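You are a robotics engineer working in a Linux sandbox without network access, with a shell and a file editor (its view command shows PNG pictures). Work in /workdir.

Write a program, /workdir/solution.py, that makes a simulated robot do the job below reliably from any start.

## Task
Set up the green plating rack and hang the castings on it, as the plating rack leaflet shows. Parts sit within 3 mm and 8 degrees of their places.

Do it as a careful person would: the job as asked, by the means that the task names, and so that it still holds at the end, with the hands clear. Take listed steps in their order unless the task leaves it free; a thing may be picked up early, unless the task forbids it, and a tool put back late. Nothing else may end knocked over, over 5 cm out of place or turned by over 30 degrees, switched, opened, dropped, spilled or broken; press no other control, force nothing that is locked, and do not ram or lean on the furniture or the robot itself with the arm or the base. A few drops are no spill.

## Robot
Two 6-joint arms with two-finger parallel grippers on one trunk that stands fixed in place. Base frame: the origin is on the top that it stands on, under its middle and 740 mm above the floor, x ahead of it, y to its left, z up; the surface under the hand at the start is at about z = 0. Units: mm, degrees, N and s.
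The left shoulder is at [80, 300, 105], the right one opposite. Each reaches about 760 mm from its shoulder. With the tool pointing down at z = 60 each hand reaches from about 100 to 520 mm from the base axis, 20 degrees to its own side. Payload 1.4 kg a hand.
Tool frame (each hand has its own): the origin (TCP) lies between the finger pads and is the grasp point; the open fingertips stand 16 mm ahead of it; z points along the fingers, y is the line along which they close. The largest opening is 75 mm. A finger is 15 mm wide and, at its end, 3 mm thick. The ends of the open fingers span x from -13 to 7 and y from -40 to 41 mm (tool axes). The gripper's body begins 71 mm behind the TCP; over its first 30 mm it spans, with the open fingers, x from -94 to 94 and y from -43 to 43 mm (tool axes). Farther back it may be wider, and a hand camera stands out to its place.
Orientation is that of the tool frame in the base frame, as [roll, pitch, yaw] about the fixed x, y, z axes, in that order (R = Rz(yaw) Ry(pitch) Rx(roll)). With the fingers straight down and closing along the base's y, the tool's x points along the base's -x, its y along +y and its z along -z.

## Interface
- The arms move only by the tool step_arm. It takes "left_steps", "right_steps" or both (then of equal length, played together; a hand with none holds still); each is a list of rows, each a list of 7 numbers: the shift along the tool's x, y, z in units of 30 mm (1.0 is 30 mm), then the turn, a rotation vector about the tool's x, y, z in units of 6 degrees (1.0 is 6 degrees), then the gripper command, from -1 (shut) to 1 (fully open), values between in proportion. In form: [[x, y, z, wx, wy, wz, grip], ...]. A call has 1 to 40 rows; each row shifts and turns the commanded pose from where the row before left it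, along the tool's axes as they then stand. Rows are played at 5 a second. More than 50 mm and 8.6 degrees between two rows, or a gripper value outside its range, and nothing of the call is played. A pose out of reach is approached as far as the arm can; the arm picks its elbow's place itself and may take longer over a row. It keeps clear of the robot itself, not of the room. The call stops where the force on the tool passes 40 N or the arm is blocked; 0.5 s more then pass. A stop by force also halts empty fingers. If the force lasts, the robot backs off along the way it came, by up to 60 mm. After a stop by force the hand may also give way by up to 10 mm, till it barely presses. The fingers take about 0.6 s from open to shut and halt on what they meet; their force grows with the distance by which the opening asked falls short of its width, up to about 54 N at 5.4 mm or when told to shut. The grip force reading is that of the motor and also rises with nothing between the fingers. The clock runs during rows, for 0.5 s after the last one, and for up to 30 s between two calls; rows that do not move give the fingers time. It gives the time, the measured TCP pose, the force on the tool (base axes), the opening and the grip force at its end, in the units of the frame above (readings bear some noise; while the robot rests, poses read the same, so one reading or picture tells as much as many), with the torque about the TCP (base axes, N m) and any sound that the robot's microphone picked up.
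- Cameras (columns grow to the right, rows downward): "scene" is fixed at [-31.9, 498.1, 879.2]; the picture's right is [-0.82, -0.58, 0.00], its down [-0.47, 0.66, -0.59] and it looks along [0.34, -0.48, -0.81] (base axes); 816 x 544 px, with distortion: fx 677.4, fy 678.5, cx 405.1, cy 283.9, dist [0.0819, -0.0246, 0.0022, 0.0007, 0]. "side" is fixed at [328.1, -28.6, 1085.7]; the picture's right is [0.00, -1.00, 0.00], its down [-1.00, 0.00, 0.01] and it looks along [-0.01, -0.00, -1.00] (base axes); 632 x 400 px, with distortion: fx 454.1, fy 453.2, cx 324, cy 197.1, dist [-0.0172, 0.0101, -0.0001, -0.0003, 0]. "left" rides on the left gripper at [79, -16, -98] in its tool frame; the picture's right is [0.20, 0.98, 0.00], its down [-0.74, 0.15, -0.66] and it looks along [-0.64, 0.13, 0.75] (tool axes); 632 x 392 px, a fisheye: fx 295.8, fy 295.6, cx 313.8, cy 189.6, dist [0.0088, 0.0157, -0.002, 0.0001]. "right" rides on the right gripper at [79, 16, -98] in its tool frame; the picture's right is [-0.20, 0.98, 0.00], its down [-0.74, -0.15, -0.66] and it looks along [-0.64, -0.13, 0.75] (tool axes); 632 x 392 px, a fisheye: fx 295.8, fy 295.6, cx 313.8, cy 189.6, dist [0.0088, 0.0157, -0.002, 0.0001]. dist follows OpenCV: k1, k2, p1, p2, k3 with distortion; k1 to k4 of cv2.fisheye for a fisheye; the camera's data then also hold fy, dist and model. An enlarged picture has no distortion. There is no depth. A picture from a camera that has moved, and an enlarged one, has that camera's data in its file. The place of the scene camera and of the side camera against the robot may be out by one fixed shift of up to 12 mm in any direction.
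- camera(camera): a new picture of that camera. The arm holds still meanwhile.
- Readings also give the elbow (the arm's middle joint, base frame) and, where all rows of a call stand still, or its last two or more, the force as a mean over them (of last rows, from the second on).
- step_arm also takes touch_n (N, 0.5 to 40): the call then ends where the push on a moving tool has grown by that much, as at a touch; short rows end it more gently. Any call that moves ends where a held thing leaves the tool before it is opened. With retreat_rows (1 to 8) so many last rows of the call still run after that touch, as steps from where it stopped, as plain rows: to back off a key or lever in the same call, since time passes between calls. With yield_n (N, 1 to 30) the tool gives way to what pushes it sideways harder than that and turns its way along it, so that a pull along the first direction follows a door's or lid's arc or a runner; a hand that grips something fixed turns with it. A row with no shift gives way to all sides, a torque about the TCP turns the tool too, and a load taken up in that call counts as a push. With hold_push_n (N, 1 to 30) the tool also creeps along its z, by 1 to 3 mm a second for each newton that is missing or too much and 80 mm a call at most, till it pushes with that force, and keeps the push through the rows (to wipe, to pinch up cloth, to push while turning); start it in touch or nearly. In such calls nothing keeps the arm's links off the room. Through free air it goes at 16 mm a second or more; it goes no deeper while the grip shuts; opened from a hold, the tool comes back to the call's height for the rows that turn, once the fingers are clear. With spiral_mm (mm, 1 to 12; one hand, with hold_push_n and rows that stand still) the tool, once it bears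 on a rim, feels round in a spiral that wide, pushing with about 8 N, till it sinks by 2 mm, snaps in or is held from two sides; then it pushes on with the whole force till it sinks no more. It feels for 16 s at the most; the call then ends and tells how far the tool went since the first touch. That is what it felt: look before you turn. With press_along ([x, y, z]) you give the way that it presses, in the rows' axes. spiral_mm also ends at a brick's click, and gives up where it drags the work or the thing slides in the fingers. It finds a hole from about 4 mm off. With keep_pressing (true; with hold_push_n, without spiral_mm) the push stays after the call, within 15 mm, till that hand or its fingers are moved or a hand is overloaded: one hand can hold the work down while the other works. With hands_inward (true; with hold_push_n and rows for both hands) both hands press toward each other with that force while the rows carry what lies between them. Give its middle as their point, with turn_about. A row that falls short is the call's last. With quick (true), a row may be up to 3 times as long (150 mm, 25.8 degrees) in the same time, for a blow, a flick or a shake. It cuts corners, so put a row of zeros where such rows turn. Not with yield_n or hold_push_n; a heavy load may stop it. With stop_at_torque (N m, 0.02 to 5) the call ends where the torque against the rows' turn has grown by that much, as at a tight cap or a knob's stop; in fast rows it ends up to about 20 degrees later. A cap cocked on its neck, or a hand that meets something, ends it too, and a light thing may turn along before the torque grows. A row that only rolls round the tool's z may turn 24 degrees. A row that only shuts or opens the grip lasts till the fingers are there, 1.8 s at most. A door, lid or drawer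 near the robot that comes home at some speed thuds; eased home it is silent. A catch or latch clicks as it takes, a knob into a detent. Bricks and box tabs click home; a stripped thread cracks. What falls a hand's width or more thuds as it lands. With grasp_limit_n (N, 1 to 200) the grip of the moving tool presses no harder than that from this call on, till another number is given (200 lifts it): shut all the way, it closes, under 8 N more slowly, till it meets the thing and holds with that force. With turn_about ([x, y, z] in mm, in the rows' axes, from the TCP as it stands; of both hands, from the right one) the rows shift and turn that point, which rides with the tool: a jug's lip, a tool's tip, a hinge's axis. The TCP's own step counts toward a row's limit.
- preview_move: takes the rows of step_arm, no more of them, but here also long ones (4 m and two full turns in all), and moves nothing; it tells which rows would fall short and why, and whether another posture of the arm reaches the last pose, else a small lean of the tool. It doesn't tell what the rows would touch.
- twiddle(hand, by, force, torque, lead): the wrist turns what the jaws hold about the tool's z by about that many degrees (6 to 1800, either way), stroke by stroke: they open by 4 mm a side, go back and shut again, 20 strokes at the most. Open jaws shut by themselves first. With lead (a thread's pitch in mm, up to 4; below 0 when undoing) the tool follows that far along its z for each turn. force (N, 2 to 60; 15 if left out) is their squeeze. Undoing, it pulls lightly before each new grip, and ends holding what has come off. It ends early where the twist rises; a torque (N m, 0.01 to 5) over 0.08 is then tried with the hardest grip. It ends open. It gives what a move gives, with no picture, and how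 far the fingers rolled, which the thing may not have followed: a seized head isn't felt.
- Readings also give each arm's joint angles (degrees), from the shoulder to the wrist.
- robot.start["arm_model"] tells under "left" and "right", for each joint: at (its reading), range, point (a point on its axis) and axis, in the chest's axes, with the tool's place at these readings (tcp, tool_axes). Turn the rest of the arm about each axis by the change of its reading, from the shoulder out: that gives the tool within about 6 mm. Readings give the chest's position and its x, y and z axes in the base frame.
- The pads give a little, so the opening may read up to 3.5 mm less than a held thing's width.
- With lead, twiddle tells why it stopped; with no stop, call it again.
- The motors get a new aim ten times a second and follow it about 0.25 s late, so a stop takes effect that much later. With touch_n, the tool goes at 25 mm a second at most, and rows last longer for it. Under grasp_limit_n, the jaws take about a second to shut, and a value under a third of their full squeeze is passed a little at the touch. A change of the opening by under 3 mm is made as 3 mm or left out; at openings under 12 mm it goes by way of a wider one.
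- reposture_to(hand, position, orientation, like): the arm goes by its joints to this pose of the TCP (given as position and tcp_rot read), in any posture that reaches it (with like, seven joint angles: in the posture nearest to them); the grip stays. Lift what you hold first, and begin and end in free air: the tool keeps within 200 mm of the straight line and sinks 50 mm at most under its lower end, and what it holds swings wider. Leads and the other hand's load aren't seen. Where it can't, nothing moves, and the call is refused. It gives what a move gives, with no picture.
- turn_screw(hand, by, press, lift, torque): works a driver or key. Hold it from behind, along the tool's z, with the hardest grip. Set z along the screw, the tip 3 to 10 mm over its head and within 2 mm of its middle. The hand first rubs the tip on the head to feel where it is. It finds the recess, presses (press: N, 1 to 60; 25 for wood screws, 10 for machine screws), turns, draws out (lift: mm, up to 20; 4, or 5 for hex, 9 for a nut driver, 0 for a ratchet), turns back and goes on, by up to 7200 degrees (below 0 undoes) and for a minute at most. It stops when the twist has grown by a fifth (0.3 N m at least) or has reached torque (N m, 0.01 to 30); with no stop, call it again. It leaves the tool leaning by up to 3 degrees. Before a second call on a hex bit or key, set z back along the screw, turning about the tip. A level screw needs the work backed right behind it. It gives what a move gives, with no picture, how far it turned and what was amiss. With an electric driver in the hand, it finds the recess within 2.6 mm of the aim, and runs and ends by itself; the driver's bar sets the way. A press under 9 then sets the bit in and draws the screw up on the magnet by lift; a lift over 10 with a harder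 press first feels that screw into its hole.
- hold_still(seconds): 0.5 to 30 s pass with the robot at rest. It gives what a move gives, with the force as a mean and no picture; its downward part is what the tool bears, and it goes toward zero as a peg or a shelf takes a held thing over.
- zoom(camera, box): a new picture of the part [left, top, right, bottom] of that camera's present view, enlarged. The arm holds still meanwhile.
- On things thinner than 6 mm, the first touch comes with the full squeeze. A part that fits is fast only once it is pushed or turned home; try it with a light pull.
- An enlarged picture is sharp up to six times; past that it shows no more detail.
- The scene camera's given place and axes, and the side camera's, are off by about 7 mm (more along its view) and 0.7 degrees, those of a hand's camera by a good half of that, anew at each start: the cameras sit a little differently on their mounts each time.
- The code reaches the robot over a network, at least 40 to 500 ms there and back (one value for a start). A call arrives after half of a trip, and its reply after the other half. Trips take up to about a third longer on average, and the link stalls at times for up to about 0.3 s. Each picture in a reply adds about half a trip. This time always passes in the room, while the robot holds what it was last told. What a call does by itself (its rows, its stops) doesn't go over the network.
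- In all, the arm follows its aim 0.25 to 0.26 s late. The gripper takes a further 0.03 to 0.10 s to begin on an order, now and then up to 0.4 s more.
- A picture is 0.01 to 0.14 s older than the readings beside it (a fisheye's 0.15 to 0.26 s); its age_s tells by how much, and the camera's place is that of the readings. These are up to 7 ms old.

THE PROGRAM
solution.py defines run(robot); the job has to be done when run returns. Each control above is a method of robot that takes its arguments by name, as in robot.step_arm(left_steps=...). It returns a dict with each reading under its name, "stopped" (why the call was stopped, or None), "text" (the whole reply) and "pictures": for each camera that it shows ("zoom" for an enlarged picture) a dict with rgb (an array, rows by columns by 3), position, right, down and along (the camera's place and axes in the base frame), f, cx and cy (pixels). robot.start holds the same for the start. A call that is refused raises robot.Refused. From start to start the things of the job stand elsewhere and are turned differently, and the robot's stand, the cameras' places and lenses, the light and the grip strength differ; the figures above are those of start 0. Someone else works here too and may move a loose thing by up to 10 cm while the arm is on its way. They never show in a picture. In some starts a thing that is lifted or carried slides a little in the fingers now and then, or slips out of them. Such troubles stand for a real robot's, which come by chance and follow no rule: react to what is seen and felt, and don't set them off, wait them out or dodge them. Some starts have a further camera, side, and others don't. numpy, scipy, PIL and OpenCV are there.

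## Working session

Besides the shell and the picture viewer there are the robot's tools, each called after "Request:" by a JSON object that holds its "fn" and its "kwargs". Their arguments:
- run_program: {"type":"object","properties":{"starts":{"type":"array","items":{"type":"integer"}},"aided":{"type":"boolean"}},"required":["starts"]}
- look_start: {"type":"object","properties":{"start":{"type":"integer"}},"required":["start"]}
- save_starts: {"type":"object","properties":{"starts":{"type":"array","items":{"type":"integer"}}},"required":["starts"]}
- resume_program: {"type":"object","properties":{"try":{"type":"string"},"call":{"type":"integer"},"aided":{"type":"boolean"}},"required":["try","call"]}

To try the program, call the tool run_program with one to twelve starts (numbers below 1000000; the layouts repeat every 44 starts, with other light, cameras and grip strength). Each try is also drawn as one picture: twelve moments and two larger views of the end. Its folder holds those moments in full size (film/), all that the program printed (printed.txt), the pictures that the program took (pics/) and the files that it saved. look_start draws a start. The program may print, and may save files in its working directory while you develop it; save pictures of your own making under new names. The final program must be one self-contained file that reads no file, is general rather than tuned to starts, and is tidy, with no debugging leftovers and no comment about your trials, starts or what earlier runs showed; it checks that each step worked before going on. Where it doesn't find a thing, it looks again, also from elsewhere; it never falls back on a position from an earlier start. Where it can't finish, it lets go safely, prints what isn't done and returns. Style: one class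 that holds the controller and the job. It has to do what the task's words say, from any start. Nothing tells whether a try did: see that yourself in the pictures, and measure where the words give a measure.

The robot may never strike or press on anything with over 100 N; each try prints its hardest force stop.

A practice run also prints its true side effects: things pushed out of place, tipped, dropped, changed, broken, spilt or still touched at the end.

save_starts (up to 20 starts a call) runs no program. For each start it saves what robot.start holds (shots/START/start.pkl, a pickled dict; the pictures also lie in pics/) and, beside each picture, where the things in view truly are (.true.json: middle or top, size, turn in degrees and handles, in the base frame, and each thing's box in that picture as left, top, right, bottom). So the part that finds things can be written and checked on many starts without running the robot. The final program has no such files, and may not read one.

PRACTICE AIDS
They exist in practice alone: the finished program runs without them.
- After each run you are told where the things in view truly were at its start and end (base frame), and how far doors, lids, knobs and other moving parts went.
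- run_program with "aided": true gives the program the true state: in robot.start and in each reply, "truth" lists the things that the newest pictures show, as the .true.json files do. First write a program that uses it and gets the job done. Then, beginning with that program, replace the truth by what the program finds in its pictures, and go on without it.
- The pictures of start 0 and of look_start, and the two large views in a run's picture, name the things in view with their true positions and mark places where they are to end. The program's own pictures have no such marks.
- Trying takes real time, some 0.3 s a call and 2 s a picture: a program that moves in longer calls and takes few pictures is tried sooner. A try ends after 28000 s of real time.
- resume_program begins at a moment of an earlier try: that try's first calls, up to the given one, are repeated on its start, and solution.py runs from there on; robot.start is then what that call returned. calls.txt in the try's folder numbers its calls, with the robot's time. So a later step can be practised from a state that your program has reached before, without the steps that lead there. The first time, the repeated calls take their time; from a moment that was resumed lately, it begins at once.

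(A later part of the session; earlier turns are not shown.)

```bash
cd /workdir && ls runs/026_start3 runs/026_start3/pics | head -30; ls runs/026_start3/pics | wc -l; sed -n 410,420p runs/026_start3/calls.txt | cut -c1-200; df -h /workdir | tail -1
```

```text
runs/026_start3:
calls.txt
dbg.pkl
film
film.png
log.txt
obs0000.pkl
obs0200.pkl
pics
printed.txt
solution.py

runs/026_start3/pics:
000_left.json
000_left.png
000_right.json
000_right.png
000_scene.json
000_scene.png
000_side.json
000_side.png
002_zoom.json
002_zoom.png
006_zoom.json
006_zoom.png
009_zoom.json
009_zoom.png
010_zoom.json
010_zoom.png
013_zoom.json
608
410 913.8 s zoom
411 916.6 s step_arm
412 916.8 s zoom
413 917.2 s zoom
414 919.6 s step_arm
415 922.1 s step_arm
416 923.6 s step_arm
417 926.2 s step_arm
418 926.4 s zoom
419 926.8 s zoom
420 933.0 s step_arm
/dev/vda        252G  6.1G   76G   8% /
```

View /workdir/runs/026_start3/film.png

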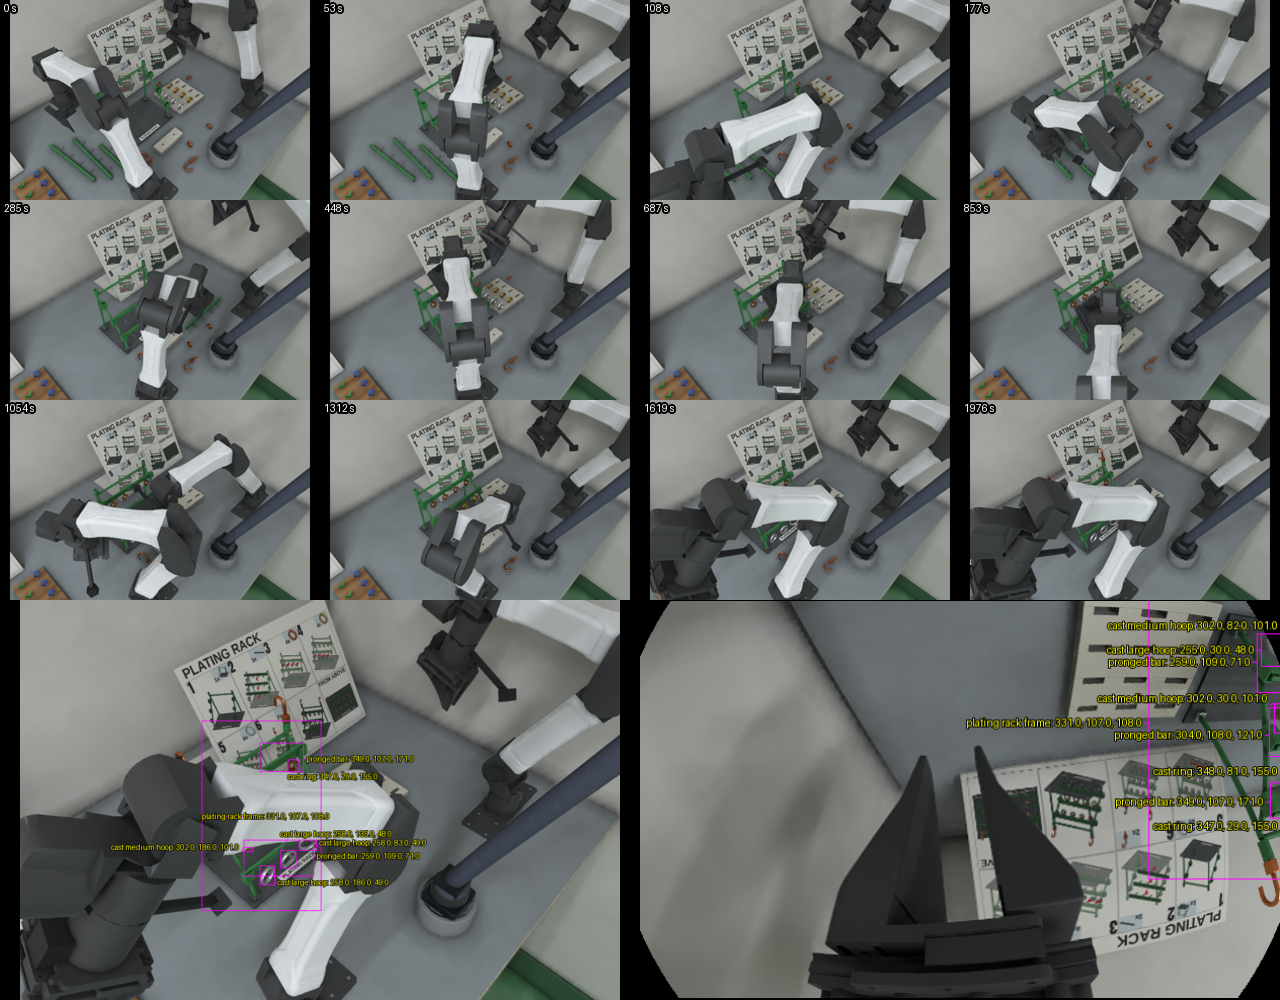

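```bash
cd /workdir && cat > probe1.py <<'E'
import numpy as np
def run(robot):
    def show(tag,r):
        t=[x for x in r.get('truth') or [] if 'large' in x['name'] and x['centre'][2]>35]
        print(tag,r.get('t'),[(x['centre'],x['yaw'],x.get('tilt')) for x in t])
    def look(tag,n):
        for i in range(n): show(tag,robot.zoom(camera='left',box=[200,100,400,300]))
    look('held',1)
    print([x for x in robot.start.get('truth') or [] if 'large' in x['name']][:1])
    g=46/37.5-1
    show('open',robot.step_arm(left_steps=[[0,0,0,0,0,0,g]]*3))
    look('o',6)
    for i in range(4): robot.hold_still(seconds=5);look('w',1)
    show('back',robot.step_arm(left_steps=[[0,0,-s/30,0,0,0,g] for s in (2,5,7,7,5,2,0)]))
    for i in range(4): robot.hold_still(seconds=10);look('w',1)
E
cp probe1.py solution.py
```

```text
(no output)
```

Request:
{"fn": "resume_program", "kwargs": {"try": "026_start3", "call": 415, "aided": true}}

```text
start 3: the program ran to its end; ended at 997 s after 25 calls; force stops 0; side effects: none; picture: runs/027_start3/film.png
truly, at the start (base frame, mm): plating rack frame middle [330.0, 107.0, 108.0], turned -91.0 degrees; pronged bar middle [233.0, 267.0, 9.0], turned 1.0 degrees; pronged bar middle [328.0, 318.0, 9.0], turned 0.0 degrees; pronged bar middle [363.0, 376.0, 9.0], turned 7.0 degrees; cast ring middle [347.0, -239.0, 12.0], turned -121.0 degrees; cast ring middle [418.0, -107.0, 12.0], turned -85.0 degrees; cast ring middle [106.0, -70.0, 12.0], turned -178.0 degrees; cast ring middle [108.0, 48.0, 12.0], turned -13.0 degrees; cast medium hoop middle [246.0, -121.0, 20.0], turned -93.0 degrees; cast medium hoop middle [286.0, -123.0, 20.0], turned -93.0 degrees; cast medium hoop middle [326.0, -125.0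, 20.0], turned -93.0 degrees; cast medium hoop middle [366.0, -127.0, 20.0], turned -93.0 degrees; cast large hoop middle [249.0, -65.0, 23.0], turned -93.0 degrees; cast large hoop middle [289.0, -67.0, 23.0], turned -93.0 degrees; cast large hoop middle [329.0, -69.0, 23.0], turned -93.0 degrees; cast large hoop middle [369.0, -71.0, 23.0], turned -93.0 degrees
truly, at the end (base frame, mm): plating rack frame middle [330.0, 107.0, 108.0], turned -91.0 degrees; pronged bar middle [349.0, 107.0, 171.0], turned -91.0 degrees; pronged bar middle [304.0, 108.0, 121.0], turned -91.0 degrees; pronged bar middle [259.0, 108.0, 71.0], turned -91.0 degrees; cast ring middle [348.0, 81.0, 155.0], turned -91.0 degrees; cast ring middle [347.0, 29.0, 155.0], turned -90.0 degrees; cast ring middle [347.0, 134.0, 155.0], turned -91.0 degrees; cast ring middle [349.0, 186.0, 155.0], turned 90.0 degrees; cast medium hoop middle [301.0, 186.0, 101.0], turned -90.0 degrees; cast medium hoop middle [302.0, 134.0, 101.0], turned -91.0 degrees; cast medium hoop middle [302.0, 82.0, 101.0], turned -92.0 degrees; cast medium hoop middle [302.0, 30.0, 101.0], turned -91.0 degrees; cast large hoop middle [256.0, 186.0, 49.0], turned -86.0 degrees; cast large hoop middle [289.0, -67.0, 23.0], turned -93.0 degrees; cast large hoop middle [329.0, -69.0, 23.0], turned -93.0 degrees; cast large hoop middle [369.0, -72.0, 23.0], turned -93.0 degrees
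held None [([257.0, 182.0, 50.0], -91.0, 9)]
[{'name': 'cast large hoop', 'centre': [257.0, 182.0, 50.0], 'size': [36.0, 7.0, 36.0], 'yaw': -91.0, 'tilt': 9, 'foot_top_z': [30.0, 70.0]}]
open 924.0 [([257.0, 186.0, 49.0], -90.0, 23)]
o None [([257.0, 186.0, 49.0], -90.0, 23)]
o None [([257.0, 186.0, 49.0], -90.0, 23)]
o None [([257.0, 186.0, 49.0], -90.0, 23)]
o None [([257.0, 186.0, 49.0], -90.0, 23)]
o None [([257.0, 186.0, 49.0], -90.0, 23)]
o None [([257.0, 186.0, 49.0], -90.0, 23)]
w None [([257.0, 186.0, 49.0], -90.0, 23)]
w None [([257.0, 186.0, 49.0], -90.0, 23)]
w None [([257.0, 186.0, 49.0], -90.0, 23)]
w None [([257.0, 186.0, 49.0], -90.0, 23)]
back 952.5 [([256.0, 186.0, 49.0], -86.0, 23)]
w None [([256.0, 186.0, 49.0], -86.0, 23)]
w None [([256.0, 186.0, 49.0], -86.0, 23)]
w None [([256.0, 186.0, 49.0], -86.0, 23)]
w None [([256.0, 186.0, 49.0], -86.0, 23)]
```

```bash
cd /workdir && cat v.py && python3 - <<'E'
from v import *
import pickle
d=pickle.load(open('runs/026_start3/dbg.pkl','rb'))
print([(i,f['v'],round(f['score'],2),f['count']) for i,f in enumerate(d['fits']) if f['who']=='review' and f['kind']=='large hoop'][:24])
E
```

```text
"""v.py run fit-numbers... | who=NAME | view=N | map"""
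from dv import *
def rundir(r):
    a=str(r).split('.');return glob.glob(f'/workdir/runs/{int(a[0]):03d}_'+('start'+a[1] if a[1:] else '*'))[0]
def load(r):
    D=pickle.load(open(rundir(r)+'/dbg.pkl','rb'))
    if 'obs' not in D: D['obs']=[o for p in sorted(glob.glob(rundir(r)+'/obs*.pkl')) for o in pickle.load(open(p,'rb'))]
    return D
def fitview(D,n):
    f=D['fits'][n];v=getview(D,f['v']);v.pose=f['cam'];return f,v,cv2.imdecode(f['hidden'],0),{**SHAPES,'cbar':CLOSE_UPS['bar']}.get(f['kind']) or (hand_shape(75.) if f['kind']=='dark' else SHAPES['frame'])
def fitim(D,n,S):
    f,v,h,sh=fitview(D,n);return over(v,[(sh,f['pose'])],S,hidden=h,txt=f"#{n} {f['who']} {f['score']:.2f}")
def getview(D,i):
    o=D['obs'][i];return Bag(name=o['name'],rgb=cv2.imdecode(o['jpg'],1),f=o['f'],centre=o['centre'],pose=o['pose'],cache={},hidden=cv2.imdecode(o['hidden'],0),id=i)
def job(D):
    j=object.__new__(PlatingRackJob);vars(j).update(D['st']);return j
def mapim(j,z=2):
    d=j.clutter_depth;im=np.dstack([(d>0)*np.where(j.clutter_tall,200,110)+30]*3).astype(np.uint8);im=cv2.resize(im,None,fx=z,fy=z,interpolation=0)
    for t in j.things:
        for H in apply(t.pose,SHAPES[t.kind].hulls): cv2.fillConvexPoly(im,cv2.convexHull(((H[:,:2]-MAP_LOW)[:,::-1]/MAP_CELL*z).astype(np.int32)),{'green':(0,200,0),'pale':(90,60,60),'silver':(255,255,255)}.get(SHAPES[t.kind].colour,(0,140,255)))
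    return im[::-1,::-1].copy()
if __name__=='__main__':
    ims=[];S=400;N=4
    for a in sys.argv[1:]:
        if a[0]=='r' and a[1].isdigit(): D=load(a[1:])
        elif a[0]=='s' and a[1:].isdigit(): S=int(a[1:]);N=1600//S
        elif a=='map': m=mapim(job(D));ims.append(cv2.resize(m,None,fx=S/800,fy=S/800,interpolation=cv2.INTER_AREA))
        elif a[0]=='v': ims.append(over(getview(D,int(a[1:])),[],S,txt=a))
        else:
            F=[int(a)] if a.isdigit() else range(*map(int,a.split(':'))) if ':' in a else [n for n,f in enumerate(D['fits']) if a in f['who']+' '+f['kind']]
            ims+=[fitim(D,n,S) for n in F]
    show(ims,min(N,len(ims)))
def fullview(r,D,i,pxmm,T=None,cam=None):
    o=D['obs'][i];p=sorted(glob.glob(rundir(r)+'/pics/*zoom*.png'),key=lambda s:int(s.split('/')[-1].split('_')[0]))[i];rgb=cv2.imread(p)[...,::-1];v=getview(D,i);k=rgb.shape[1]/v.rgb.shape[1];J=json.load(open(p[:-4]+'.json'))
    k=min(1,pxmm*norm(T[:3,3]-cam[:3,3])/J['f']);w=mkview(dict(J,rgb=np.ascontiguousarray(rgb)),cam,k);w.hidden=cv2.resize(v.hidden,w.rgb.shape[1::-1],interpolation=0);w.name=v.name;return w
[(365, 196, np.float64(0.8), 118), (366, 196, np.float64(0.92), 145), (367, 196, np.float64(0.69), 136), (368, 196, np.float64(0.75), 168), (408, 218, np.float64(0.81), 140), (409, 218, np.float64(0.93), 141), (410, 218, np.float64(0.74), 128), (411, 218, np.float64(0.78), 156), (439, 230, np.float64(0.88), 122), (440, 230, np.float64(0.92), 149), (441, 230, np.float64(0.79), 149), (442, 230, np.float64(0.77), 125), (468, 240, np.float64(0.82), 92), (469, 240, np.float64(0.93), 152), (470, 240, np.float64(0.77), 126), (471, 240, np.float64(0.75), 151), (491, 246, np.float64(0.79), 125), (492, 246, np.float64(0.93), 154), (493, 246, np.float64(0.74), 135), (494, 246, np.float64(0.76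), 154), (508, 248, np.float64(0.78), 98), (509, 248, np.float64(0.92), 154), (510, 248, np.float64(0.73), 128), (511, 248, np.float64(0.73), 155)]
```

```bash
cd /workdir && cat src/p2.py
```

```text
# ---------------------------------------------------------------- fitting shapes to pictures
# A view is a picture without distortion: rgb, f, centre, the camera's pose, and a mask of what the robot hides.

EDGE_STRENGTH = {'green': .03, 'copper': .035, 'gold': .035, 'silver': .014, 'pale': .02, 'dark': .03}
BLEED = 1.  # pixels by which blur and glare may make a whole outline fatter or thinner
GOOD_SCORE = {'green': .5, 'copper': .42, 'gold': .45, 'silver': .42}


def pixels(view, local):
    return local[..., :2] / np.maximum(local[..., 2:], 1) * view.f + view.centre


def project(view, points):
    return pixels(view, apply(inv(view.pose), points))


def ground(view, pixel, height):
    """Where the ray through a pixel is at that height."""
    ray = view.pose[:3, :3] @ np.r_[pixel - view.centre, view.f]
    return view.pose[:3, 3] + ray * (height - view.pose[2, 3]) / min(ray[2], -1e-3)


def sample(image, at, outside=0):
    return cv2.remap(image, at.astype(np.float32), None, cv2.INTER_LINEAR, borderValue=outside)


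def clipped(hull, level):
    """The part of a hull in which `level`, given at its corners, is positive."""
    keep = level > 0
    if keep.all() or not keep.any():
        return hull[keep]
    shares = level[keep] / (level[keep] - level[~keep, None])
    return np.unique(np.vstack([hull[keep], *(hull[keep] + (hull[~keep, None] - hull[keep]) * shares[..., None])]), axis=0)


def paint(view, hulls, pose=np.eye(4), mask=None, before=None):
    """Marks the pixels that these hulls cover, optionally only with what is nearer than the point `before`."""
    mask = np.zeros(view.rgb.shape[:2], np.uint8) if mask is None else mask
    limit = np.array([0, 0, 1e5]) if before is None else apply(inv(view.pose), before)
    for hull in apply(inv(view.pose) @ pose, hulls):
        hull = clipped(hull, hull[:, 2] - 15)
        hull = clipped(hull, (limit - hull) @ limit)
        if len(hull):
            cv2.fillConvexPoly(mask, cv2.convexHull((8 * pixels(view, hull)).round().astype(np.int32)), 1, cv2.LINE_8, 3)
    return mask


def grown(mask, by):
    return cv2.dilate(mask, np.ones((2 * int(by) + 1,) * 2, np.uint8))


def tint(view, colour):
    """A picture that is the brighter the more a pixel has of this colour."""
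    if colour not in view.cache:
        red, green, blue = cv2.split(cv2.GaussianBlur(view.rgb.astype(np.float32), (0, 0), .9))
        if colour == 'green':
            value = (green - np.maximum(red, blue)) / (green + 30)
        elif colour in ('copper', 'gold'):
            value = (red - blue) / (red + blue + 25)
        elif colour == 'silver':
            value = np.log(red + green + blue + 90) + 2 * (blue - red) / (red + blue + 100)
        else:
            value = np.log(red + green + blue + 90) * (-1 if colour == 'dark' else 1)
        view.cache[colour] = value
    return view.cache[colour]


def colour_response(view, colour, at, normals):
    """How well the picture shows, at each pixel in `at`, an edge of that colour with that row's normal (1: just)."""
    if ('slope', colour) not in view.cache:
        value = tint(view, colour) / (-8 * EDGE_STRENGTH[colour])
        view.cache['slope', colour] = np.dstack([cv2.Sobel(value, -1, 1, 0), cv2.Sobel(value, -1, 0, 1)])
    slope = sample(view.cache['slope', colour], at)
    nx, ny = normals.astype(np.float32).T[:, :, None]
    across, along = slope[..., 0] * nx + slope[..., 1] * ny, slope[..., 1] * nx - slope[..., 0] * ny
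    return (abs(across) if colour == 'silver' else across) - .8 * abs(along)


def edge_response(view, shape, points, at, normals):
    """The same for the edges at these points of a shape."""
    response, bare = colour_response(view, shape.colour, at, normals), points[:, 0] < shape.coloured_from
    if bare.any():
        response[bare] = colour_response(view, 'silver', at[bare], normals[bare])
    return response


def outline(view, shape, pose, hidden):
    """The visible points of a shape's outline: in its own frame, as pixels, with their outward normals."""
    to_camera = inv(view.pose) @ pose
    edges = np.vstack([shape.edges, shape.edges])
    rays = unit(edges[:, :3] - inv(to_camera)[:3, 3])
    normals = unit(np.cross(edges[:, 3:6], rays)) * np.repeat([[1], [-1]], len(shape.edges), 0)
    keep = np.ones(len(edges), bool)
    for limit in (edges[:, 6:9], edges[:, 9:12]):
        glancing = shape.sheen * (edges[:, 12] > .4) * ((rays * limit).sum(1) > 0)
        keep &= (normals * limit).sum(1) >= glancing
    points = (edges[:, :3] + normals * edges[:, 12:])[keep]
    normals = unit(normals[keep] @ to_camera[:2, :3].T)
    local = apply(to_camera, points)
    at = pixels(view, local)
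    keep = np.nonzero((local[:, 2] > 20) & (at > 5).all(1) & (at < np.subtract(hidden.shape[::-1], 6)).all(1))[0]
    covered = paint(view, shape.hulls, pose, hidden.copy())
    for step in (1.7, 3.5):
        probe = (at[keep] + step * normals[keep]).round().astype(int)
        keep = keep[covered[probe[:, 1], probe[:, 0]] == 0]
    return points[keep], at[keep], normals[keep]


def sensitivity(view, pose, points, normals):
    """How far each point's pixel moves along its normal for a small motion of the shape."""
    to_camera = inv(view.pose) @ pose
    local = apply(to_camera, points)
    rows = np.c_[normals, -(normals * local[:, :2]).sum(1) / local[:, 2]] * view.f / local[:, 2:] @ to_camera[:3, :3]
    return np.c_[rows, np.radians(np.cross(points, rows))]


def slide(view, shape, pose, cov, hidden):
    """Moves a pose, within what its covariance allows, by the shift in the picture that suits its outline best."""
    points, at, normals = outline(view, shape, pose, hidden)
    if len(points) < 12:
        return 0., pose
    moves = sensitivity(view, pose, np.tile(points.mean(0), (2, 1)), np.eye(2))
    blur = moves @ cov @ moves.T + np.eye(2)
    reach = np.minimum(np.ceil(1.5 * np.sqrt(np.diag(blur))), 45)
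    shifts = 2 * np.mgrid[-reach[0]:reach[0] + 1, -reach[1]:reach[1] + 1].transpose(1, 2, 0)
    some = slice(None, None, 1 + len(at) // 160)
    motions = cov @ moves.T @ inv(blur) @ shifts.reshape(-1, 2).T
    moved = np.dstack([sensitivity(view, pose, points[some], np.tile(axis, (len(at[some]), 1))).astype(np.float32)
                       @ motions.astype(np.float32) for axis in np.eye(2)])
    response = edge_response(view, shape, points[some], at[some, None].astype(np.float32) + moved, normals[some])
    score = cv2.GaussianBlur(np.clip(response, 0, 1.5).mean(0).reshape(shifts.shape[:2]), (0, 0), .8)
    score = score * np.exp(-.03 * (shifts @ inv(blur) * shifts).sum(-1))
    return score.max(), pose @ frame(*motions[:, score.argmax()])


def nearest_edges(view, shape, points, at, normals, reach):
    """For each outline pixel, how far along its normal the likeliest edge lies, and whether there is one."""
    steps = np.arange(-reach - 1., reach + 2)
    response = edge_response(view, shape, points, at[:, None] + steps[:, None] * normals[:, None], normals)
    before, here, after = response[:, :-2], response[:, 1:-1], response[:, 2:]
    merit = ((here >= before) & (here > after) & (here > 1)) * np.sqrt(abs(here)) * np.exp(-(steps[1:-1] / reach) ** 2)
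    best = np.arange(len(at)), merit.argmax(1)
    bend = np.minimum(before[best] - 2 * here[best] + after[best], -1e-6)
    return steps[1:-1][best[1]] + np.clip((before[best] - after[best]) / (2 * bend), -.5, .5), merit[best] > 0


def fit(view, shape, guess, cov, hidden, reaches=(12, 9, 7, 5, 4, 3), start=None):
    """Fits a shape's pose to a view.  The score is the share of its visible outline that lies on an edge."""
    pose = slide(view, shape, guess, cov, hidden)[1] if start is None else start
    prior = information = inv(cov)
    for reach in reaches:
        points, at, normals = outline(view, shape, pose, hidden)
        count = len(points)
        if count < 12:
            return Bag(pose=guess, cov=cov, score=0., count=count)
        offsets, found = nearest_edges(view, shape, points, at, normals, reach)
        points, normals, targets = points[found], normals[found], (at + offsets[:, None] * normals)[found]
        for _ in range(3):
            misses = ((targets - project(view, apply(pose, points))) * normals).sum(1)
            weights = (3 / reach) ** 2 / (1 + (4 * misses / reach) ** 2) / 2
            rows = sensitivity(view, pose, points, normals)
            rows -= weights @ rows / (weights.sum() + BLEED ** -2)
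            information = rows.T @ (rows * weights[:, None]) + prior
            pull = rows.T @ (weights * misses) - prior @ twist(inv(guess) @ pose)
            pose = pose @ frame(*np.linalg.solve(information, pull))
    return Bag(pose=pose, cov=inv(information), score=(abs(misses) < 1.5).sum() / count, count=count)


def best_fit(view, shape, guesses, sigmas, hidden):
    """The best fit from several guesses, each uncertain by `sigmas` in upright axes."""
    starts = []
    for guess in guesses:
        cov = spread(sigmas, inv(guess) @ frame(*guess[:3, 3]))
        starts.append((*slide(view, shape, guess, cov, hidden), guess, cov))
    starts.sort(key=lambda start: -start[0])
    fits = [fit(view, shape, guess, cov, hidden, start=pose) for _, pose, guess, cov in starts[:4]]
    return max(fits, key=lambda found: found.score * found.count / (found.count + 30))


def likeliest(fits, colour):
    """The first of these fits unless a later one is clearly better; None if none is good."""
    best = Bag(score=-1.)
    for found in fits:
        if found.score > best.score + .12 or found.score > GOOD_SCORE[colour] > best.score:
            best = found
        if best.score > GOOD_SCORE[colour] + .12:
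            break
    return best if best.score > GOOD_SCORE[colour] else None


def support(view, shape, pose, hidden):
    """How strongly the picture shows a shape's outline just where it is."""
    points, at, normals = outline(view, shape, pose, hidden)
    if len(at) < 8:
        return 0.
    near = at[:, None] + np.arange(-1.5, 1.6)[:, None] * normals[:, None]
    return np.clip(edge_response(view, shape, points, near, normals).max(1), 0, 2).mean()


def stands_out(view, shape, pose, hidden):
    """Whether a shape has more of its colour than what is around it.  A silver outline alone also fits a hole."""
    body = paint(view, shape.hulls, pose)
    inside, around = (tint(view, shape.colour)[mask > hidden] for mask in (body, grown(body, 7) - grown(body, 2)))
    return min(len(inside), len(around)) > 10 and np.percentile(inside, 70) - np.percentile(around, 70) > .05


def bar_ends_show(view, pose, hidden):
    """Whether the green goes as far as a bar's ends and no farther.  Its outline also fits one prong along."""
    for middle in (-142, -89, 89, 142):
        at = project(view, apply(pose, np.linspace([0, middle - 14, 6], [0, middle + 14, 6], 12)))[None]
        green = sample(tint(view, 'green'), at)[sample(hidden, at, 1) == 0]
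        if len(green) > 5 and (np.median(green) > .1) != (abs(middle) < 100):
            return False
    return True


def rack_guesses(view):
    """Level poses at which the rack's frame covers the most green."""
    blur = 4 * view.f / max(250, norm(view.pose[:3, 3] - [350, 0, 100]))
    green = cv2.resize((tint(view, 'green') > .12).astype(np.uint8), None, fx=.5, fy=.5)
    green = cv2.morphologyEx(green, cv2.MORPH_TOPHAT, np.ones((2 * int(2.5 * blur) + 1,) * 2, np.uint8))
    nearness = np.pad(np.exp(-np.square(cv2.distanceTransform(1 - green, cv2.DIST_L2, 3) / blur)), 1)
    places = np.mgrid[150:600:9., -500:500:9., 0:1].reshape(3, -1).T
    to_camera, guesses = inv(view.pose), []
    for yaw in range(0, 360, 6):
        points = apply(to_camera @ frame(rz=yaw), SHAPES['frame'].balls[::7, :3])
        at = pixels(view, points + (places @ to_camera[:3, :3].T)[:, None]) / 2 + 1.5
        at = np.clip(at, 0, np.subtract(nearness.shape[::-1], 1)).astype(int)
        score = nearness[at[..., 1], at[..., 0]].mean(1)
        guesses.append((score.max(), frame(*places[score.argmax()], rz=yaw)))
    return [pose for _, pose in sorted(guesses, key=lambda guess: -guess[0])[:4]]


def table_and_clutter(view):
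    """The pixels that show the bare table, something light or coloured on it, and plain surfaces of another colour."""
    smooth = cv2.GaussianBlur(np.dstack([tint(view, 'pale'), 4 * tint(view, 'copper'), tint(view, 'green')]), (0, 0), 1.)
    slope = np.sqrt((cv2.Sobel(smooth, -1, 1, 0) ** 2 + cv2.Sobel(smooth, -1, 0, 1) ** 2).sum(-1)) / 8
    near = (paint(view, [CORNERS * [180, 380, 0] + [270, 0, 0]]) > 0) & (view.hidden == 0)
    calm = (slope < max(.011, 1.8 * np.median(slope[near]))) & (view.hidden == 0)
    off = smooth - np.median(smooth[near & calm], 0)
    light, colour = off[..., 0], norm(off[..., 1:], axis=-1)
    labels, count = ndimage.label(ndimage.binary_opening(calm & (colour < .13) & (abs(light) < .42), np.ones((5, 5))))
    typical = np.bincount(labels[(light > -.15) & (colour < .06)], minlength=count + 1)
    table = (typical > 80) & (typical > .25 * np.bincount(labels.ravel()))
    bare = ndimage.binary_dilation(table[labels] & (labels > 0), iterations=2)
    return bare, ~bare & ((light > -.1) | (colour > .1) & (light > -.35)), calm & (colour > .1)


def blobs(view, mask, height):
    """The patches of a mask as they would lie at that height: middle, heading, length, width and mean colour."""
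    count, labels, stats, _ = cv2.connectedComponentsWithStats(
        cv2.morphologyEx(mask.astype(np.uint8), cv2.MORPH_CLOSE, np.ones((3, 3), np.uint8)))
    for label in range(1, count):
        if stats[label, cv2.CC_STAT_AREA] < 20:
            continue
        rows, columns = np.nonzero(labels == label)
        rays = np.c_[np.c_[columns, rows] - view.centre, np.full(len(rows), view.f)] @ view.pose[:3, :3].T
        if (unit(rays)[:, 2] > -.3).any():
            continue
        spots = view.pose[:2, 3] + rays[:, :2] * (height - view.pose[2, 3]) / rays[:, 2:]
        middle, sides, angle = cv2.minAreaRect(spots.astype(np.float32))
        yield Bag(middle=np.r_[middle, height], heading=angle + 90 * (sides[1] > sides[0]), length=max(sides),
                  width=min(sides), rgb=view.rgb[rows, columns].mean(0))
```

```bash
cd /workdir && ./mk.sh && cat dv.py && python3 v.py r26.3 s400 365:369 411 442 491 494
```

```text
2172 solution.py
import pickle,json,glob,time,sys
_src=''.join(open(f).read() for f in sorted(glob.glob('/workdir/src/p*.py')));open('/tmp/all.py','w').write(_src);exec(compile(_src,'/tmp/all.py','exec'))
np.set_printoptions(suppress=True,linewidth=200,precision=2)
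def mkview(p,C=None,k=1):
    if C is None:
        R=np.array([p['right'],p['down'],p['along']]).T;u,_,v=np.linalg.svd(R);C=frame(*p['position']);C[:3,:3]=u@v
    rgb=p['rgb'] if k==1 else cv2.resize(p['rgb'],None,fx=k,fy=k,interpolation=cv2.INTER_AREA)
    return Bag(rgb=rgb,f=p['f']*k,centre=(np.array([p['cx'],p['cy']])+.5)*k-.5,pose=C,cache={},hidden=np.zeros(rgb.shape[:2],np.uint8))
def over(v,items,size=420,crop=True,hidden=None,txt=''):
    hd=v.hidden if hidden is None else hidden
    U=[outline(v,s,T,hd)[1] for s,T in items];h,w=v.rgb.shape[:2];lo=np.zeros(2);n=max(h,w)
    if crop and items:
        a=np.clip(project(v,apply(items[0][1],items[0][0].hulls.reshape(-1,3))),0,[w,h]);n=min(n,np.ptp(a,axis=0).max()*1.35+16);lo=(a.min(0)+a.max(0)-n)/2
    z=size/n;g=(255*(v.rgb[...,::-1]/255.)**.7).astype(np.uint8);g[...,0][hd>0]=g[...,0][hd>0]*.7+60
    im=cv2.warpAffine(g,np.array([[z,0,-z*lo[0]],[0,z,-z*lo[1]]]),(size,size if crop and items else int(h*z)),flags=cv2.INTER_CUBIC)
    for u in U:
        for x in u: cv2.circle(im,tuple(((x-lo)*z*8).round().astype(int)),6,(255,0,255),-1,16,3)
    cv2.putText(im,txt,(2,12),0,.42,(0,255,255));return im
def tile(ims,n):
    h=max(i.shape[0] for i in ims);w=max(i.shape[1] for i in ims);M=np.zeros((h*((len(ims)+n-1)//n),w*n,3),np.uint8)
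    for k,i in enumerate(ims): M[k//n*h:k//n*h+i.shape[0],k%n*w:k%n*w+i.shape[1]]=i
    return M
def show(ims,n=4): cv2.imwrite('/workdir/m.png',tile(ims,n))
def rpyT(p,r): T=frame(*p);T[:3,:3]=Rotation.from_euler('xyz',r,degrees=True).as_matrix();return T
def undist(p,f=None,size=None,c=None):
    K=np.array([[p['f'],0,p['cx']],[0,p['fy'],p['cy']],[0,0,1]]);f=f or p['f'];size=size or p['rgb'].shape[1::-1];c=c or (p['cx'],p['cy'])
    N=np.array([[f,0,c[0]],[0,f,c[1]],[0,0,1.]]);D=np.array(p['dist'],float)
    m=(cv2.fisheye if len(D)==4 else cv2).initUndistortRectifyMap(K,D,np.eye(3),N,size,cv2.CV_32FC1)
    return dict(p,rgb=cv2.remap(p['rgb'],*m,cv2.INTER_CUBIC),f=f,cx=c[0],cy=c[1])
def bundle(build,P,sig,obs,iters=4,reach=4):
    """obs: Bag(v,T,T0,cov); shape parameters refined by comparing outlines"""
    from scipy.spatial import cKDTree
    P=np.array(P,float);P0=P.copy()
    for it in range(iters):
        S=build(P);Ss=[build(P+.3*e) for e in np.eye(len(P))];H=np.diag(1/np.square(sig));g=H@(P0-P);sc=[]
        for o in obs:
            r=fit(o.v,S,o.T0,o.cov,o.v.hidden,start=o.T,reaches=(7,5,4,3));o.T=r.pose;sc.append(r.score)
            X,u,m=outline(o.v,S,o.T,o.v.hidden);d,ok=nearest_edges(o.v,S.colour,u,m,reach);X,u,m,d=X[ok],u[ok],m[ok],d[ok]
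            A=[]
            for s in Ss:
                _,u2,m2=outline(o.v,s,o.T,o.v.hidden);k=cKDTree(np.c_[u2,5*m2]).query(np.c_[u,5*m])[1];A.append(np.clip(((u2[k]-u)*m2[k]).sum(1),-3,3)/.3)
            A=np.array(A).T;B=sensitivity(o.v,o.T,X,m);w=1/(1+(d/1.5)**2)/2;Pi=inv(o.cov)
            Hb=inv(B.T@(B*w[:,None])+Pi);C=A.T@(B*w[:,None]);H+=A.T@(A*w[:,None])-C@Hb@C.T;g+=A.T@(w*d)-C@Hb@(B.T@(w*d)-Pi@twist(inv(o.T0)@o.T))
        P+=np.linalg.solve(H,g)*.8;print(it,round(np.mean(sc),3),P)
    return P
```

View /workdir/m.png

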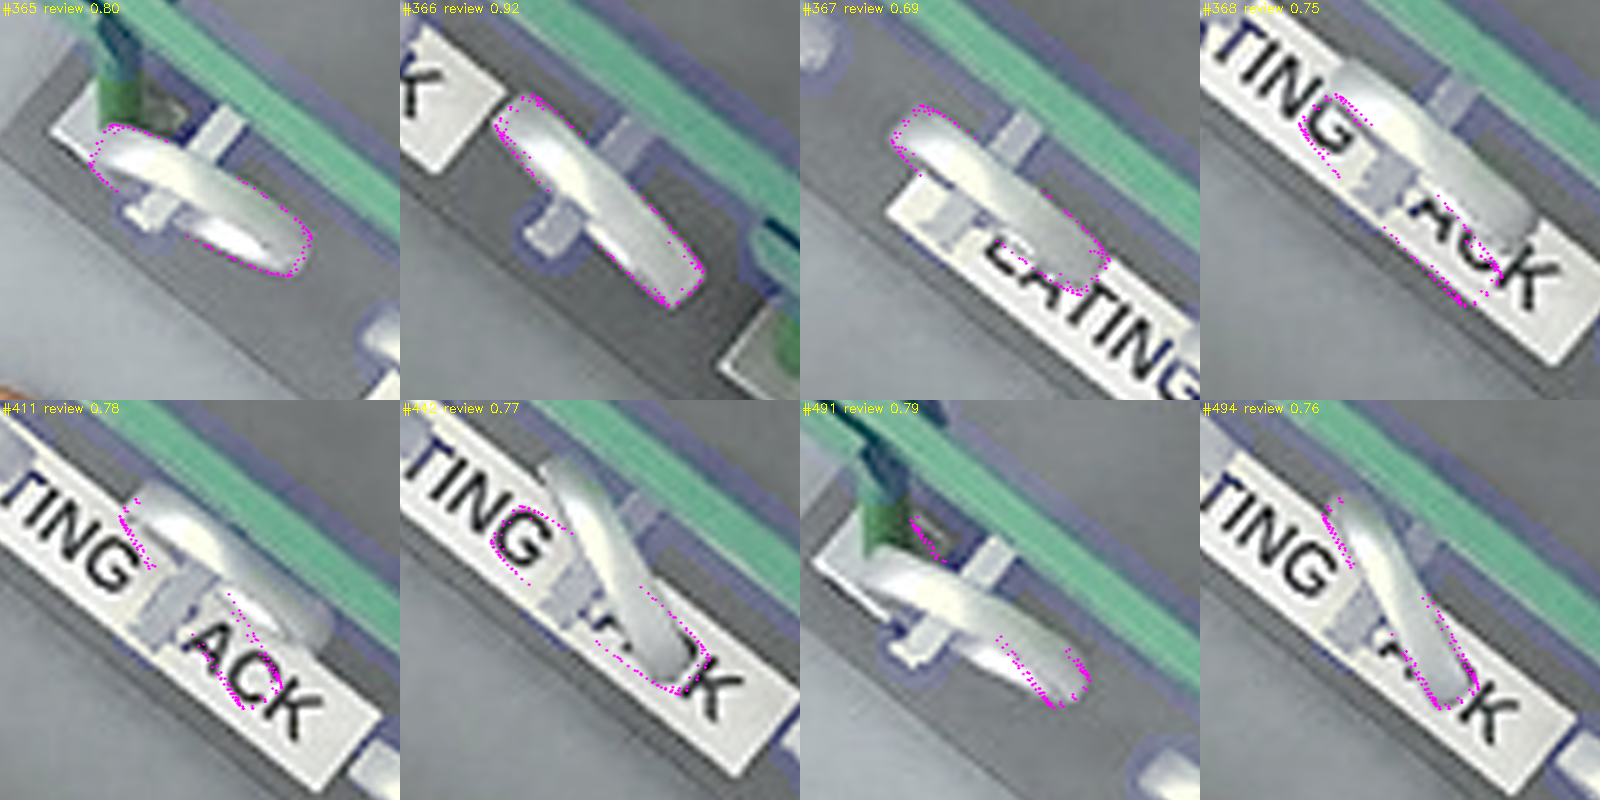

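```bash
cd /workdir && for s in 3 5 1 6 9; do ./lg.sh 26.$s | grep gauged_view | awk '{printf "%s %s %s %s; ", $1,$5,$6,$7}'; echo; done; cat src/p4.py | sed -n 1,215p
```

```text
[41] v22scene .99 n337; [42] v23side .97 n570; [161] v73scene .99 n142; [162] v74side .98 n790; [266] v111scene .99 n144; [267] v112side .98 n789; [376] v149scene .99 n147; [377] v150side .98 n788; [393] v155scene .99 n145; [394] v156side .98 n785; [517] v195scene .99 n144; [518] v196side .98 n777; [602] v217scene .99 n142; [603] v218side .98 n776; [649] v229scene .99 n145; [650] v230side .98 n780; [683] v239scene .99 n144; [684] v240side .98 n781; [705] v245scene .99 n144; [706] v246side .99 n774; [707] v247scene .98 n133; [708] v248side .99 n765; [867] v298scene .98 n130; [868] v299side .97 n713; 
[41] v22scene .95 n403; [42] v23side .90 n626; [228] v96scene .95 n445; [229] v97side .99 n820; [343] v135scene .96 n426; [344] v136side .99 n798; [447] v173scene .94 n425; [448] v174side .99 n780; [867] v485scene .95 n435; [868] v486side .99 n770; [886] v491scene .95 n435; [887] v492side .99 n779; [907] v497scene .94 n436; [908] v498side .99 n771; [1127] v628scene .94 n411; [1128] v629side .98 n705; 
[45] v25scene 1.00 n228; [46] v26side .91 n559; [168] v80scene .99 n261; [169] v81side .97 n807; [275] v118scene 1.00 n252; [276] v119side .97 n789; [377] v156scene 1.00 n253; [378] v157side .97 n758; [485] v194scene 1.00 n256; [486] v195side .96 n728; [607] v236scene .99 n237; [608] v237side .95 n673; 
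[39] v20scene .98 n560; [40] v21side .98 n327; [155] v78scene .98 n740; [156] v79side .99 n508; [260] v116scene .98 n752; [261] v117side 1.00 n487; [365] v154scene .97 n736; [366] v155side .99 n466; [475] v192scene .96 n718; [476] v193side .99 n456; [495] v198scene .97 n718; [496] v199side .99 n461; [641] v243scene .97 n676; [642] v244side 1.00 n443; 
[40] v20scene .99 n510; [41] v21side .97 n598; [141] v66scene .99 n589; [142] v67side .99 n811; [367] v145scene 1.00 n281; [368] v146side .99 n798; [387] v151scene .99 n278; [388] v152side .99 n796; [513] v196scene 1.00 n270; [514] v197side .99 n782; [546] v206scene .99 n270; [547] v207side .99 n787; [665] v244scene .99 n279; [666] v245side .99 n772; [794] v284scene .99 n259; [795] v285side .98 n718; 
    # ------------------------------------------------------------ looking

    def camera_pose(self, name):
        if name in self.fixed:
            return self.fixed[name]
        arm = self.arms[name == 'right']
        return self.tool_pose(arm) @ arm.mount

    def raw_pixels(self, name, points):
        """Where points lie in a camera's own, distorted picture, and which of them are inside it."""
        lens, local = self.lenses[name], apply(inv(self.camera_pose(name)), points)
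        local[:, 2] = np.maximum(local[:, 2], norm(local[:, :2], axis=1) / (1.1 if name in self.fixed else 5))
        matrix = np.array([[lens['f'], 0, lens['cx']], [0, lens.get('fy', lens['f']), lens['cy']], [0, 0, 1.]])
        dist = np.array(lens.get('dist', np.zeros(5)), float)
        model = cv2.fisheye if len(dist) == 4 else cv2
        at = model.projectPoints(local[:, None], np.zeros(3), np.zeros(3), matrix, dist)[0][:, 0]
        return at, ((at > 0) & (at < lens['rgb'].shape[1::-1])).all(1)

    def take_view(self, name, middle, size, focal_limit=np.inf):
        """An enlarged picture of that part of the camera's own."""
        whole = np.array(self.lenses[name]['rgb'].shape[1::-1])
        largest = whole if name in self.fixed else whole[[1, 1]]
        size = largest * np.clip((size / largest).max(), whole[0] / 6 / largest[0], 1)
        corner = np.clip(middle - size / 2, 0, whole - size)
        picture = self.robot.zoom(camera=name, box=[int(v) for v in (*corner, *(corner + size))])['pictures']['zoom']
        scale = min(1., focal_limit / picture['f'])
        view = Bag(name=name, rgb=cv2.resize(picture['rgb'], None, fx=scale, fy=scale, interpolation=cv2.INTER_AREA),
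                   f=picture['f'] * scale, centre=(np.array([picture['cx'], picture['cy']]) + .5) * scale - .5,
                   pose=self.camera_pose(name), cache={})
        view.hidden = self.robot_mask(view)
        return view

    def robot_mask(self, view, postures=None):
        """What the robot covers in a view, as it stands or with these arms, joint readings and tool poses."""
        postures = postures or [(arm, arm.q, self.tool_pose(arm)) for arm in self.arms]
        balls = np.vstack([MAST] + [self.body_balls(arm, q, tool, 0, 0) for arm, q, tool in postures if arm.name != view.name])
        balls = balls[(balls[:, 3] > 15) & (apply(inv(view.pose), balls[:, :3])[:, 2] > balls[:, 3])]
        mask = paint(view, balls[:, None, :3] + balls[:, None, 3:] * 1.15 * unit([*CORNERS, *np.eye(3), *-np.eye(3)]))
        for arm, _, tool in postures:
            mask |= grown(paint(view, hand_shape(arm.opening).hulls, tool), 1.5 + view.f / norm((tool - view.pose)[:3, 3]))
        return mask

    def look_at(self, name, points, margin, detail=5):
        """A view of these points and so many mm around them, with at most `detail` pixels a mm."""
        at, inside = self.raw_pixels(name, points)
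        if not inside.any():
            inside[:] = True
        distance = np.median(norm(np.asarray(points)[inside] - self.camera_pose(name)[:3, 3], axis=1))
        low, high = at[inside].min(0), at[inside].max(0)
        return self.take_view(name, (low + high) / 2, high - low + 2 * margin * self.lenses[name]['f'] / distance,
                              detail * distance)

    def wide_views(self, name):
        width, height = self.lenses[name]['rgb'].shape[1::-1]
        middles = [width / 2] if name in self.fixed else [.37 * width, .63 * width]
        return [self.take_view(name, np.array([x, height / 2]), np.array([width, height])) for x in middles]

    def masked(self, view, *shown, margin=2):
        """What the robot and the known things, other than the tray and those `shown`, cover in a view."""
        mask = np.zeros_like(view.hidden)
        for thing in self.things:
            if thing.kind != 'tray' and all(thing is not x for x in shown):
                paint(view, SHAPES[thing.kind].hulls, thing.pose, mask)
        return grown(mask, margin) | view.hidden

    def masked_for(self, view, part):
        """What hides a part in a view, or would be taken for it."""
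        mask, colour = np.zeros_like(view.hidden), SHAPES[part.kind].colour
        for thing in self.things:
            if thing is not part:
                shape = SHAPES[thing.kind]
                alike = colour == shape.colour or {colour, shape.colour} == {'copper', 'gold'}
                paint(view, shape.hulls, thing.pose, mask, None if alike else part.pose[:3, 3])
        return grown(mask, 2) | view.hidden

    def carry_along(self):
        """Brings up to date the poses of the rack, of what is on it and of what the hands hold."""
        self.rack.pose = frame(*self.errors[-3:-1], rz=self.errors[-1])
        for thing in self.things:
            if thing.seat:
                thing.pose = self.rack.pose @ thing.on_rack
        for arm in self.arms:
            if arm.held:
                arm.held.pose = self.tool_pose(arm) @ arm.hold

    # ------------------------------------------------------------ the rack as a gauge

    def doubt_rack(self, shift, turn):
        self.errors_cov[-3:, -3:] += np.diag(np.square([shift, shift, turn]))

    def move_rack_to(self, pose):
        self.errors[-3:] = *pose[:2, 3], heading(pose)
        self.doubt_rack(8, 2)
        self.carry_along()

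    def find_rack(self):
        """Looks for the frame anywhere on the table."""
        for left, right in ((75, 0), (30, 0), (75, 50)):
            self.park(self.arms[0], left)
            self.park(self.arms[1], right)
            for name in self.fixed:
                wide = self.wide_views(name)[0]
                guesses = rack_guesses(wide)
                view = self.look_at(name, apply(guesses[0], SHAPES['frame'].balls[:, :3]), 40)
                found = best_fit(view, SHAPES['frame'], guesses, [9, 9, 9, .7, .7, 4], view.hidden)
                if found.score > .5 and found.count > 300:
                    self.move_rack_to(found.pose)
                    return
        raise Setback('the rack is not to be seen')

    def check_rack(self):
        """Looks for the frame anew if the last overviews don't show it where it was."""
        fits = [fit(view, SHAPES['frame'], self.rack.pose, spread([2.5, 2.5, .5, .1, .1, .5]), self.masked(view, self.rack), (4, 3))
                for view in self.overviews]
        found = max(fits, key=lambda found: found.count)
        if found.count > 150 and (found.score < .6 or norm((found.pose - self.rack.pose)[:3, 3]) > 6):
            self.find_rack()

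    def gauge_shape(self):
        """The frame together with the bars that sit in it."""
        frame_shape, bar = SHAPES['frame'], SHAPES['bar']
        shifts = [thing.seat.pose[:3, 3] for thing in self.seated('bar')]
        edges = bar.edges[abs(bar.edges[:, 1]) < 96][::2]
        return union([Bag(edges=frame_shape.edges, hulls=frame_shape.hulls, boxes=[])]
                     + [Bag(edges=edges + np.r_[shift, np.zeros(10)], hulls=bar.hulls + shift, boxes=[])
                        for shift in shifts], 'green')

    def error_rows(self, pose_for):
        """How a pose that depends on the errors moves with each of them."""
        back = inv(pose_for(self.errors))
        return np.array([twist(back @ pose_for(self.errors + nudge)) / .05 for nudge in .05 * np.eye(len(self.errors))]).T

    def correct_arm(self, arm, seen, surveyed):
        """Corrects an arm's errors by how far from its surveyed place the hand sees a point."""
        rider = inv(self.tool_pose(arm)) @ frame(*seen)
        rows = self.error_rows(lambda errors: self.tool_pose(arm, errors=errors) @ rider)[:3]
        weight, miss = inv(rows @ self.errors_cov @ rows.T + np.diag(np.square([2.5, 2.5, 1.2]))), surveyed - seen
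        gain = self.errors_cov @ rows.T @ weight
        self.errors += gain @ miss / max(1, np.sqrt(miss @ weight @ miss / 15))
        self.errors_cov -= gain @ rows @ self.errors_cov
        self.carry_along()

    def sight_rack(self, arm, near=None):
        """Measures the rack with a hand's camera, which corrects both the rack's pose and the arm's errors."""
        arm.trim = np.eye(4)
        self.carry_along()
        points, lens = apply(self.rack.pose, SHAPES['frame'].balls[:, :3]), self.lenses[arm.name]
        if near is None:
            at, inside = self.raw_pixels(arm.name, points)
            column = np.clip(at[inside, 0].mean() - lens['cx'], -70, 70) if inside.any() else 0
            view = self.take_view(arm.name, np.array([lens['cx'] + column, lens['cy']]), np.full(2, np.inf))
        else:
            view = self.look_at(arm.name, np.vstack([points[norm(points - near, axis=1) < 135], near + 25 * CORNERS]), 8)
        shape = self.gauge_shape()

        def seen(errors):
            return inv(self.tool_pose(arm, errors=errors) @ arm.mount) @ frame(*errors[-3:-1], rz=errors[-1])

        before = self.errors.copy(), self.errors_cov.copy()
        for doubt, noise in (((.2, .05), .4), ((1, .3), 1.2), ((6, 2), 1.2), (None, 1.2)):
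            if doubt:
                self.doubt_rack(*doubt)
            else:
                self.move_rack_to(best_fit(view, shape, rack_guesses(view), [6, 6, 2, .5, .5, 4],
                                           view.hidden).pose)
            rows = self.error_rows(seen)
            cov = rows @ self.errors_cov @ rows.T + spread([noise] * 3 + [noise / 3] * 3, inv(seen(self.errors)))
            found = fit(view, shape, self.rack.pose, cov, self.masked(view, self.rack, *self.seated('bar')),
                        (20, 15, 11, 8, 6, 4, 3, 3))
            change = twist(inv(self.rack.pose) @ found.pose)
            if found.score > .55 and found.count > 40 and change @ inv(cov) @ change < 30:
                gain = self.errors_cov @ rows.T @ inv(cov)
                self.errors += gain @ change
                self.errors_cov -= gain @ (cov - found.cov) @ gain.T
                self.carry_along()
                view.pose = self.rack.pose @ inv(found.pose) @ view.pose
                arm.trim = inv(self.tool_pose(arm)) @ view.pose @ inv(arm.mount)
                self.carry_along()
                return view
        self.errors, self.errors_cov = before
        self.carry_along()
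        raise Setback(f'the {arm.name} hand does not see the rack where it was')

    def sight_fingers(self, arm):
        """Measures how a hand's camera sits on it."""
        shape, tool = hand_shape(arm.opening), self.tool_pose(arm)
        view = self.look_at(arm.name, apply(tool, shape.edges[:, :3]), 13)
        carry, nothing = carrier(arm.mount), np.zeros_like(view.hidden)
        cov = carry @ arm.mount_cov @ carry.T
        loose = cov + spread([.2, .2, .6, .05, .05, .05], arm.mount)
        starts = [slide(view, shape, tool @ frame(*depth * arm.mount[:3, 2]), loose, nothing)
                  for depth in np.linspace(-4.5, 4.5, 15) * np.sqrt(arm.mount_cov[2, 2])]
        found = fit(view, shape, tool, loose, nothing, (16, 12, 9, 7, 5, 4, 3), max(starts, key=lambda start: start[0])[1])
        if found.score > .6:
            gain = cov @ inv(loose)
            arm.mount = inv(frame(*gain @ twist(inv(tool) @ found.pose))) @ arm.mount
            arm.mount_cov = inv(carry) @ (cov - gain @ (loose - found.cov) @ gain.T) @ inv(carry).T

    def viewpoints(self, arm):
        """Postures, well clear of everything and unlike each other, from which a hand sees the whole rack."""
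        others = self.robot_balls([self.other(arm)])
        rng, middle, good = np.random.default_rng(0), apply(self.rack.pose, [0, 0, 110]), []
        for q in rng.uniform([-75, -22, 70, 25, -45, -80], [75, 25, 125, 82, 45, 80], (2500, 6)):
            tool = self.tool_pose(arm, q)
            seen = apply(inv(tool @ arm.mount), middle)
            if 230 < norm(seen) < 430 and (abs(seen[:2] / seen[2] - [0, -.15]) < [.45, .25]).all() and seen[2] > 0:
                balls = self.body_balls(arm, q, tool, 75)
                sideways = abs(balls[:, 1] - (middle[1] + 300 * arm.side) / 2).max() - abs(middle[1] - 300 * arm.side) / 2
                if balls[:, 2].min() > 105 and sideways < 90 and balls[:, 0].max() < middle[0] + 30 \
                        and self.gap(balls, others - [0, 0, 0, 20], enough=45) >= 45:
                    good.append(q)
        chosen = sorted(good, key=lambda q: norm(q - arm.q))[:1]
        while good and len(chosen) < 7:
            chosen.append(max(good, key=lambda q: min(norm(q - taken) for taken in chosen)))
        return chosen
```

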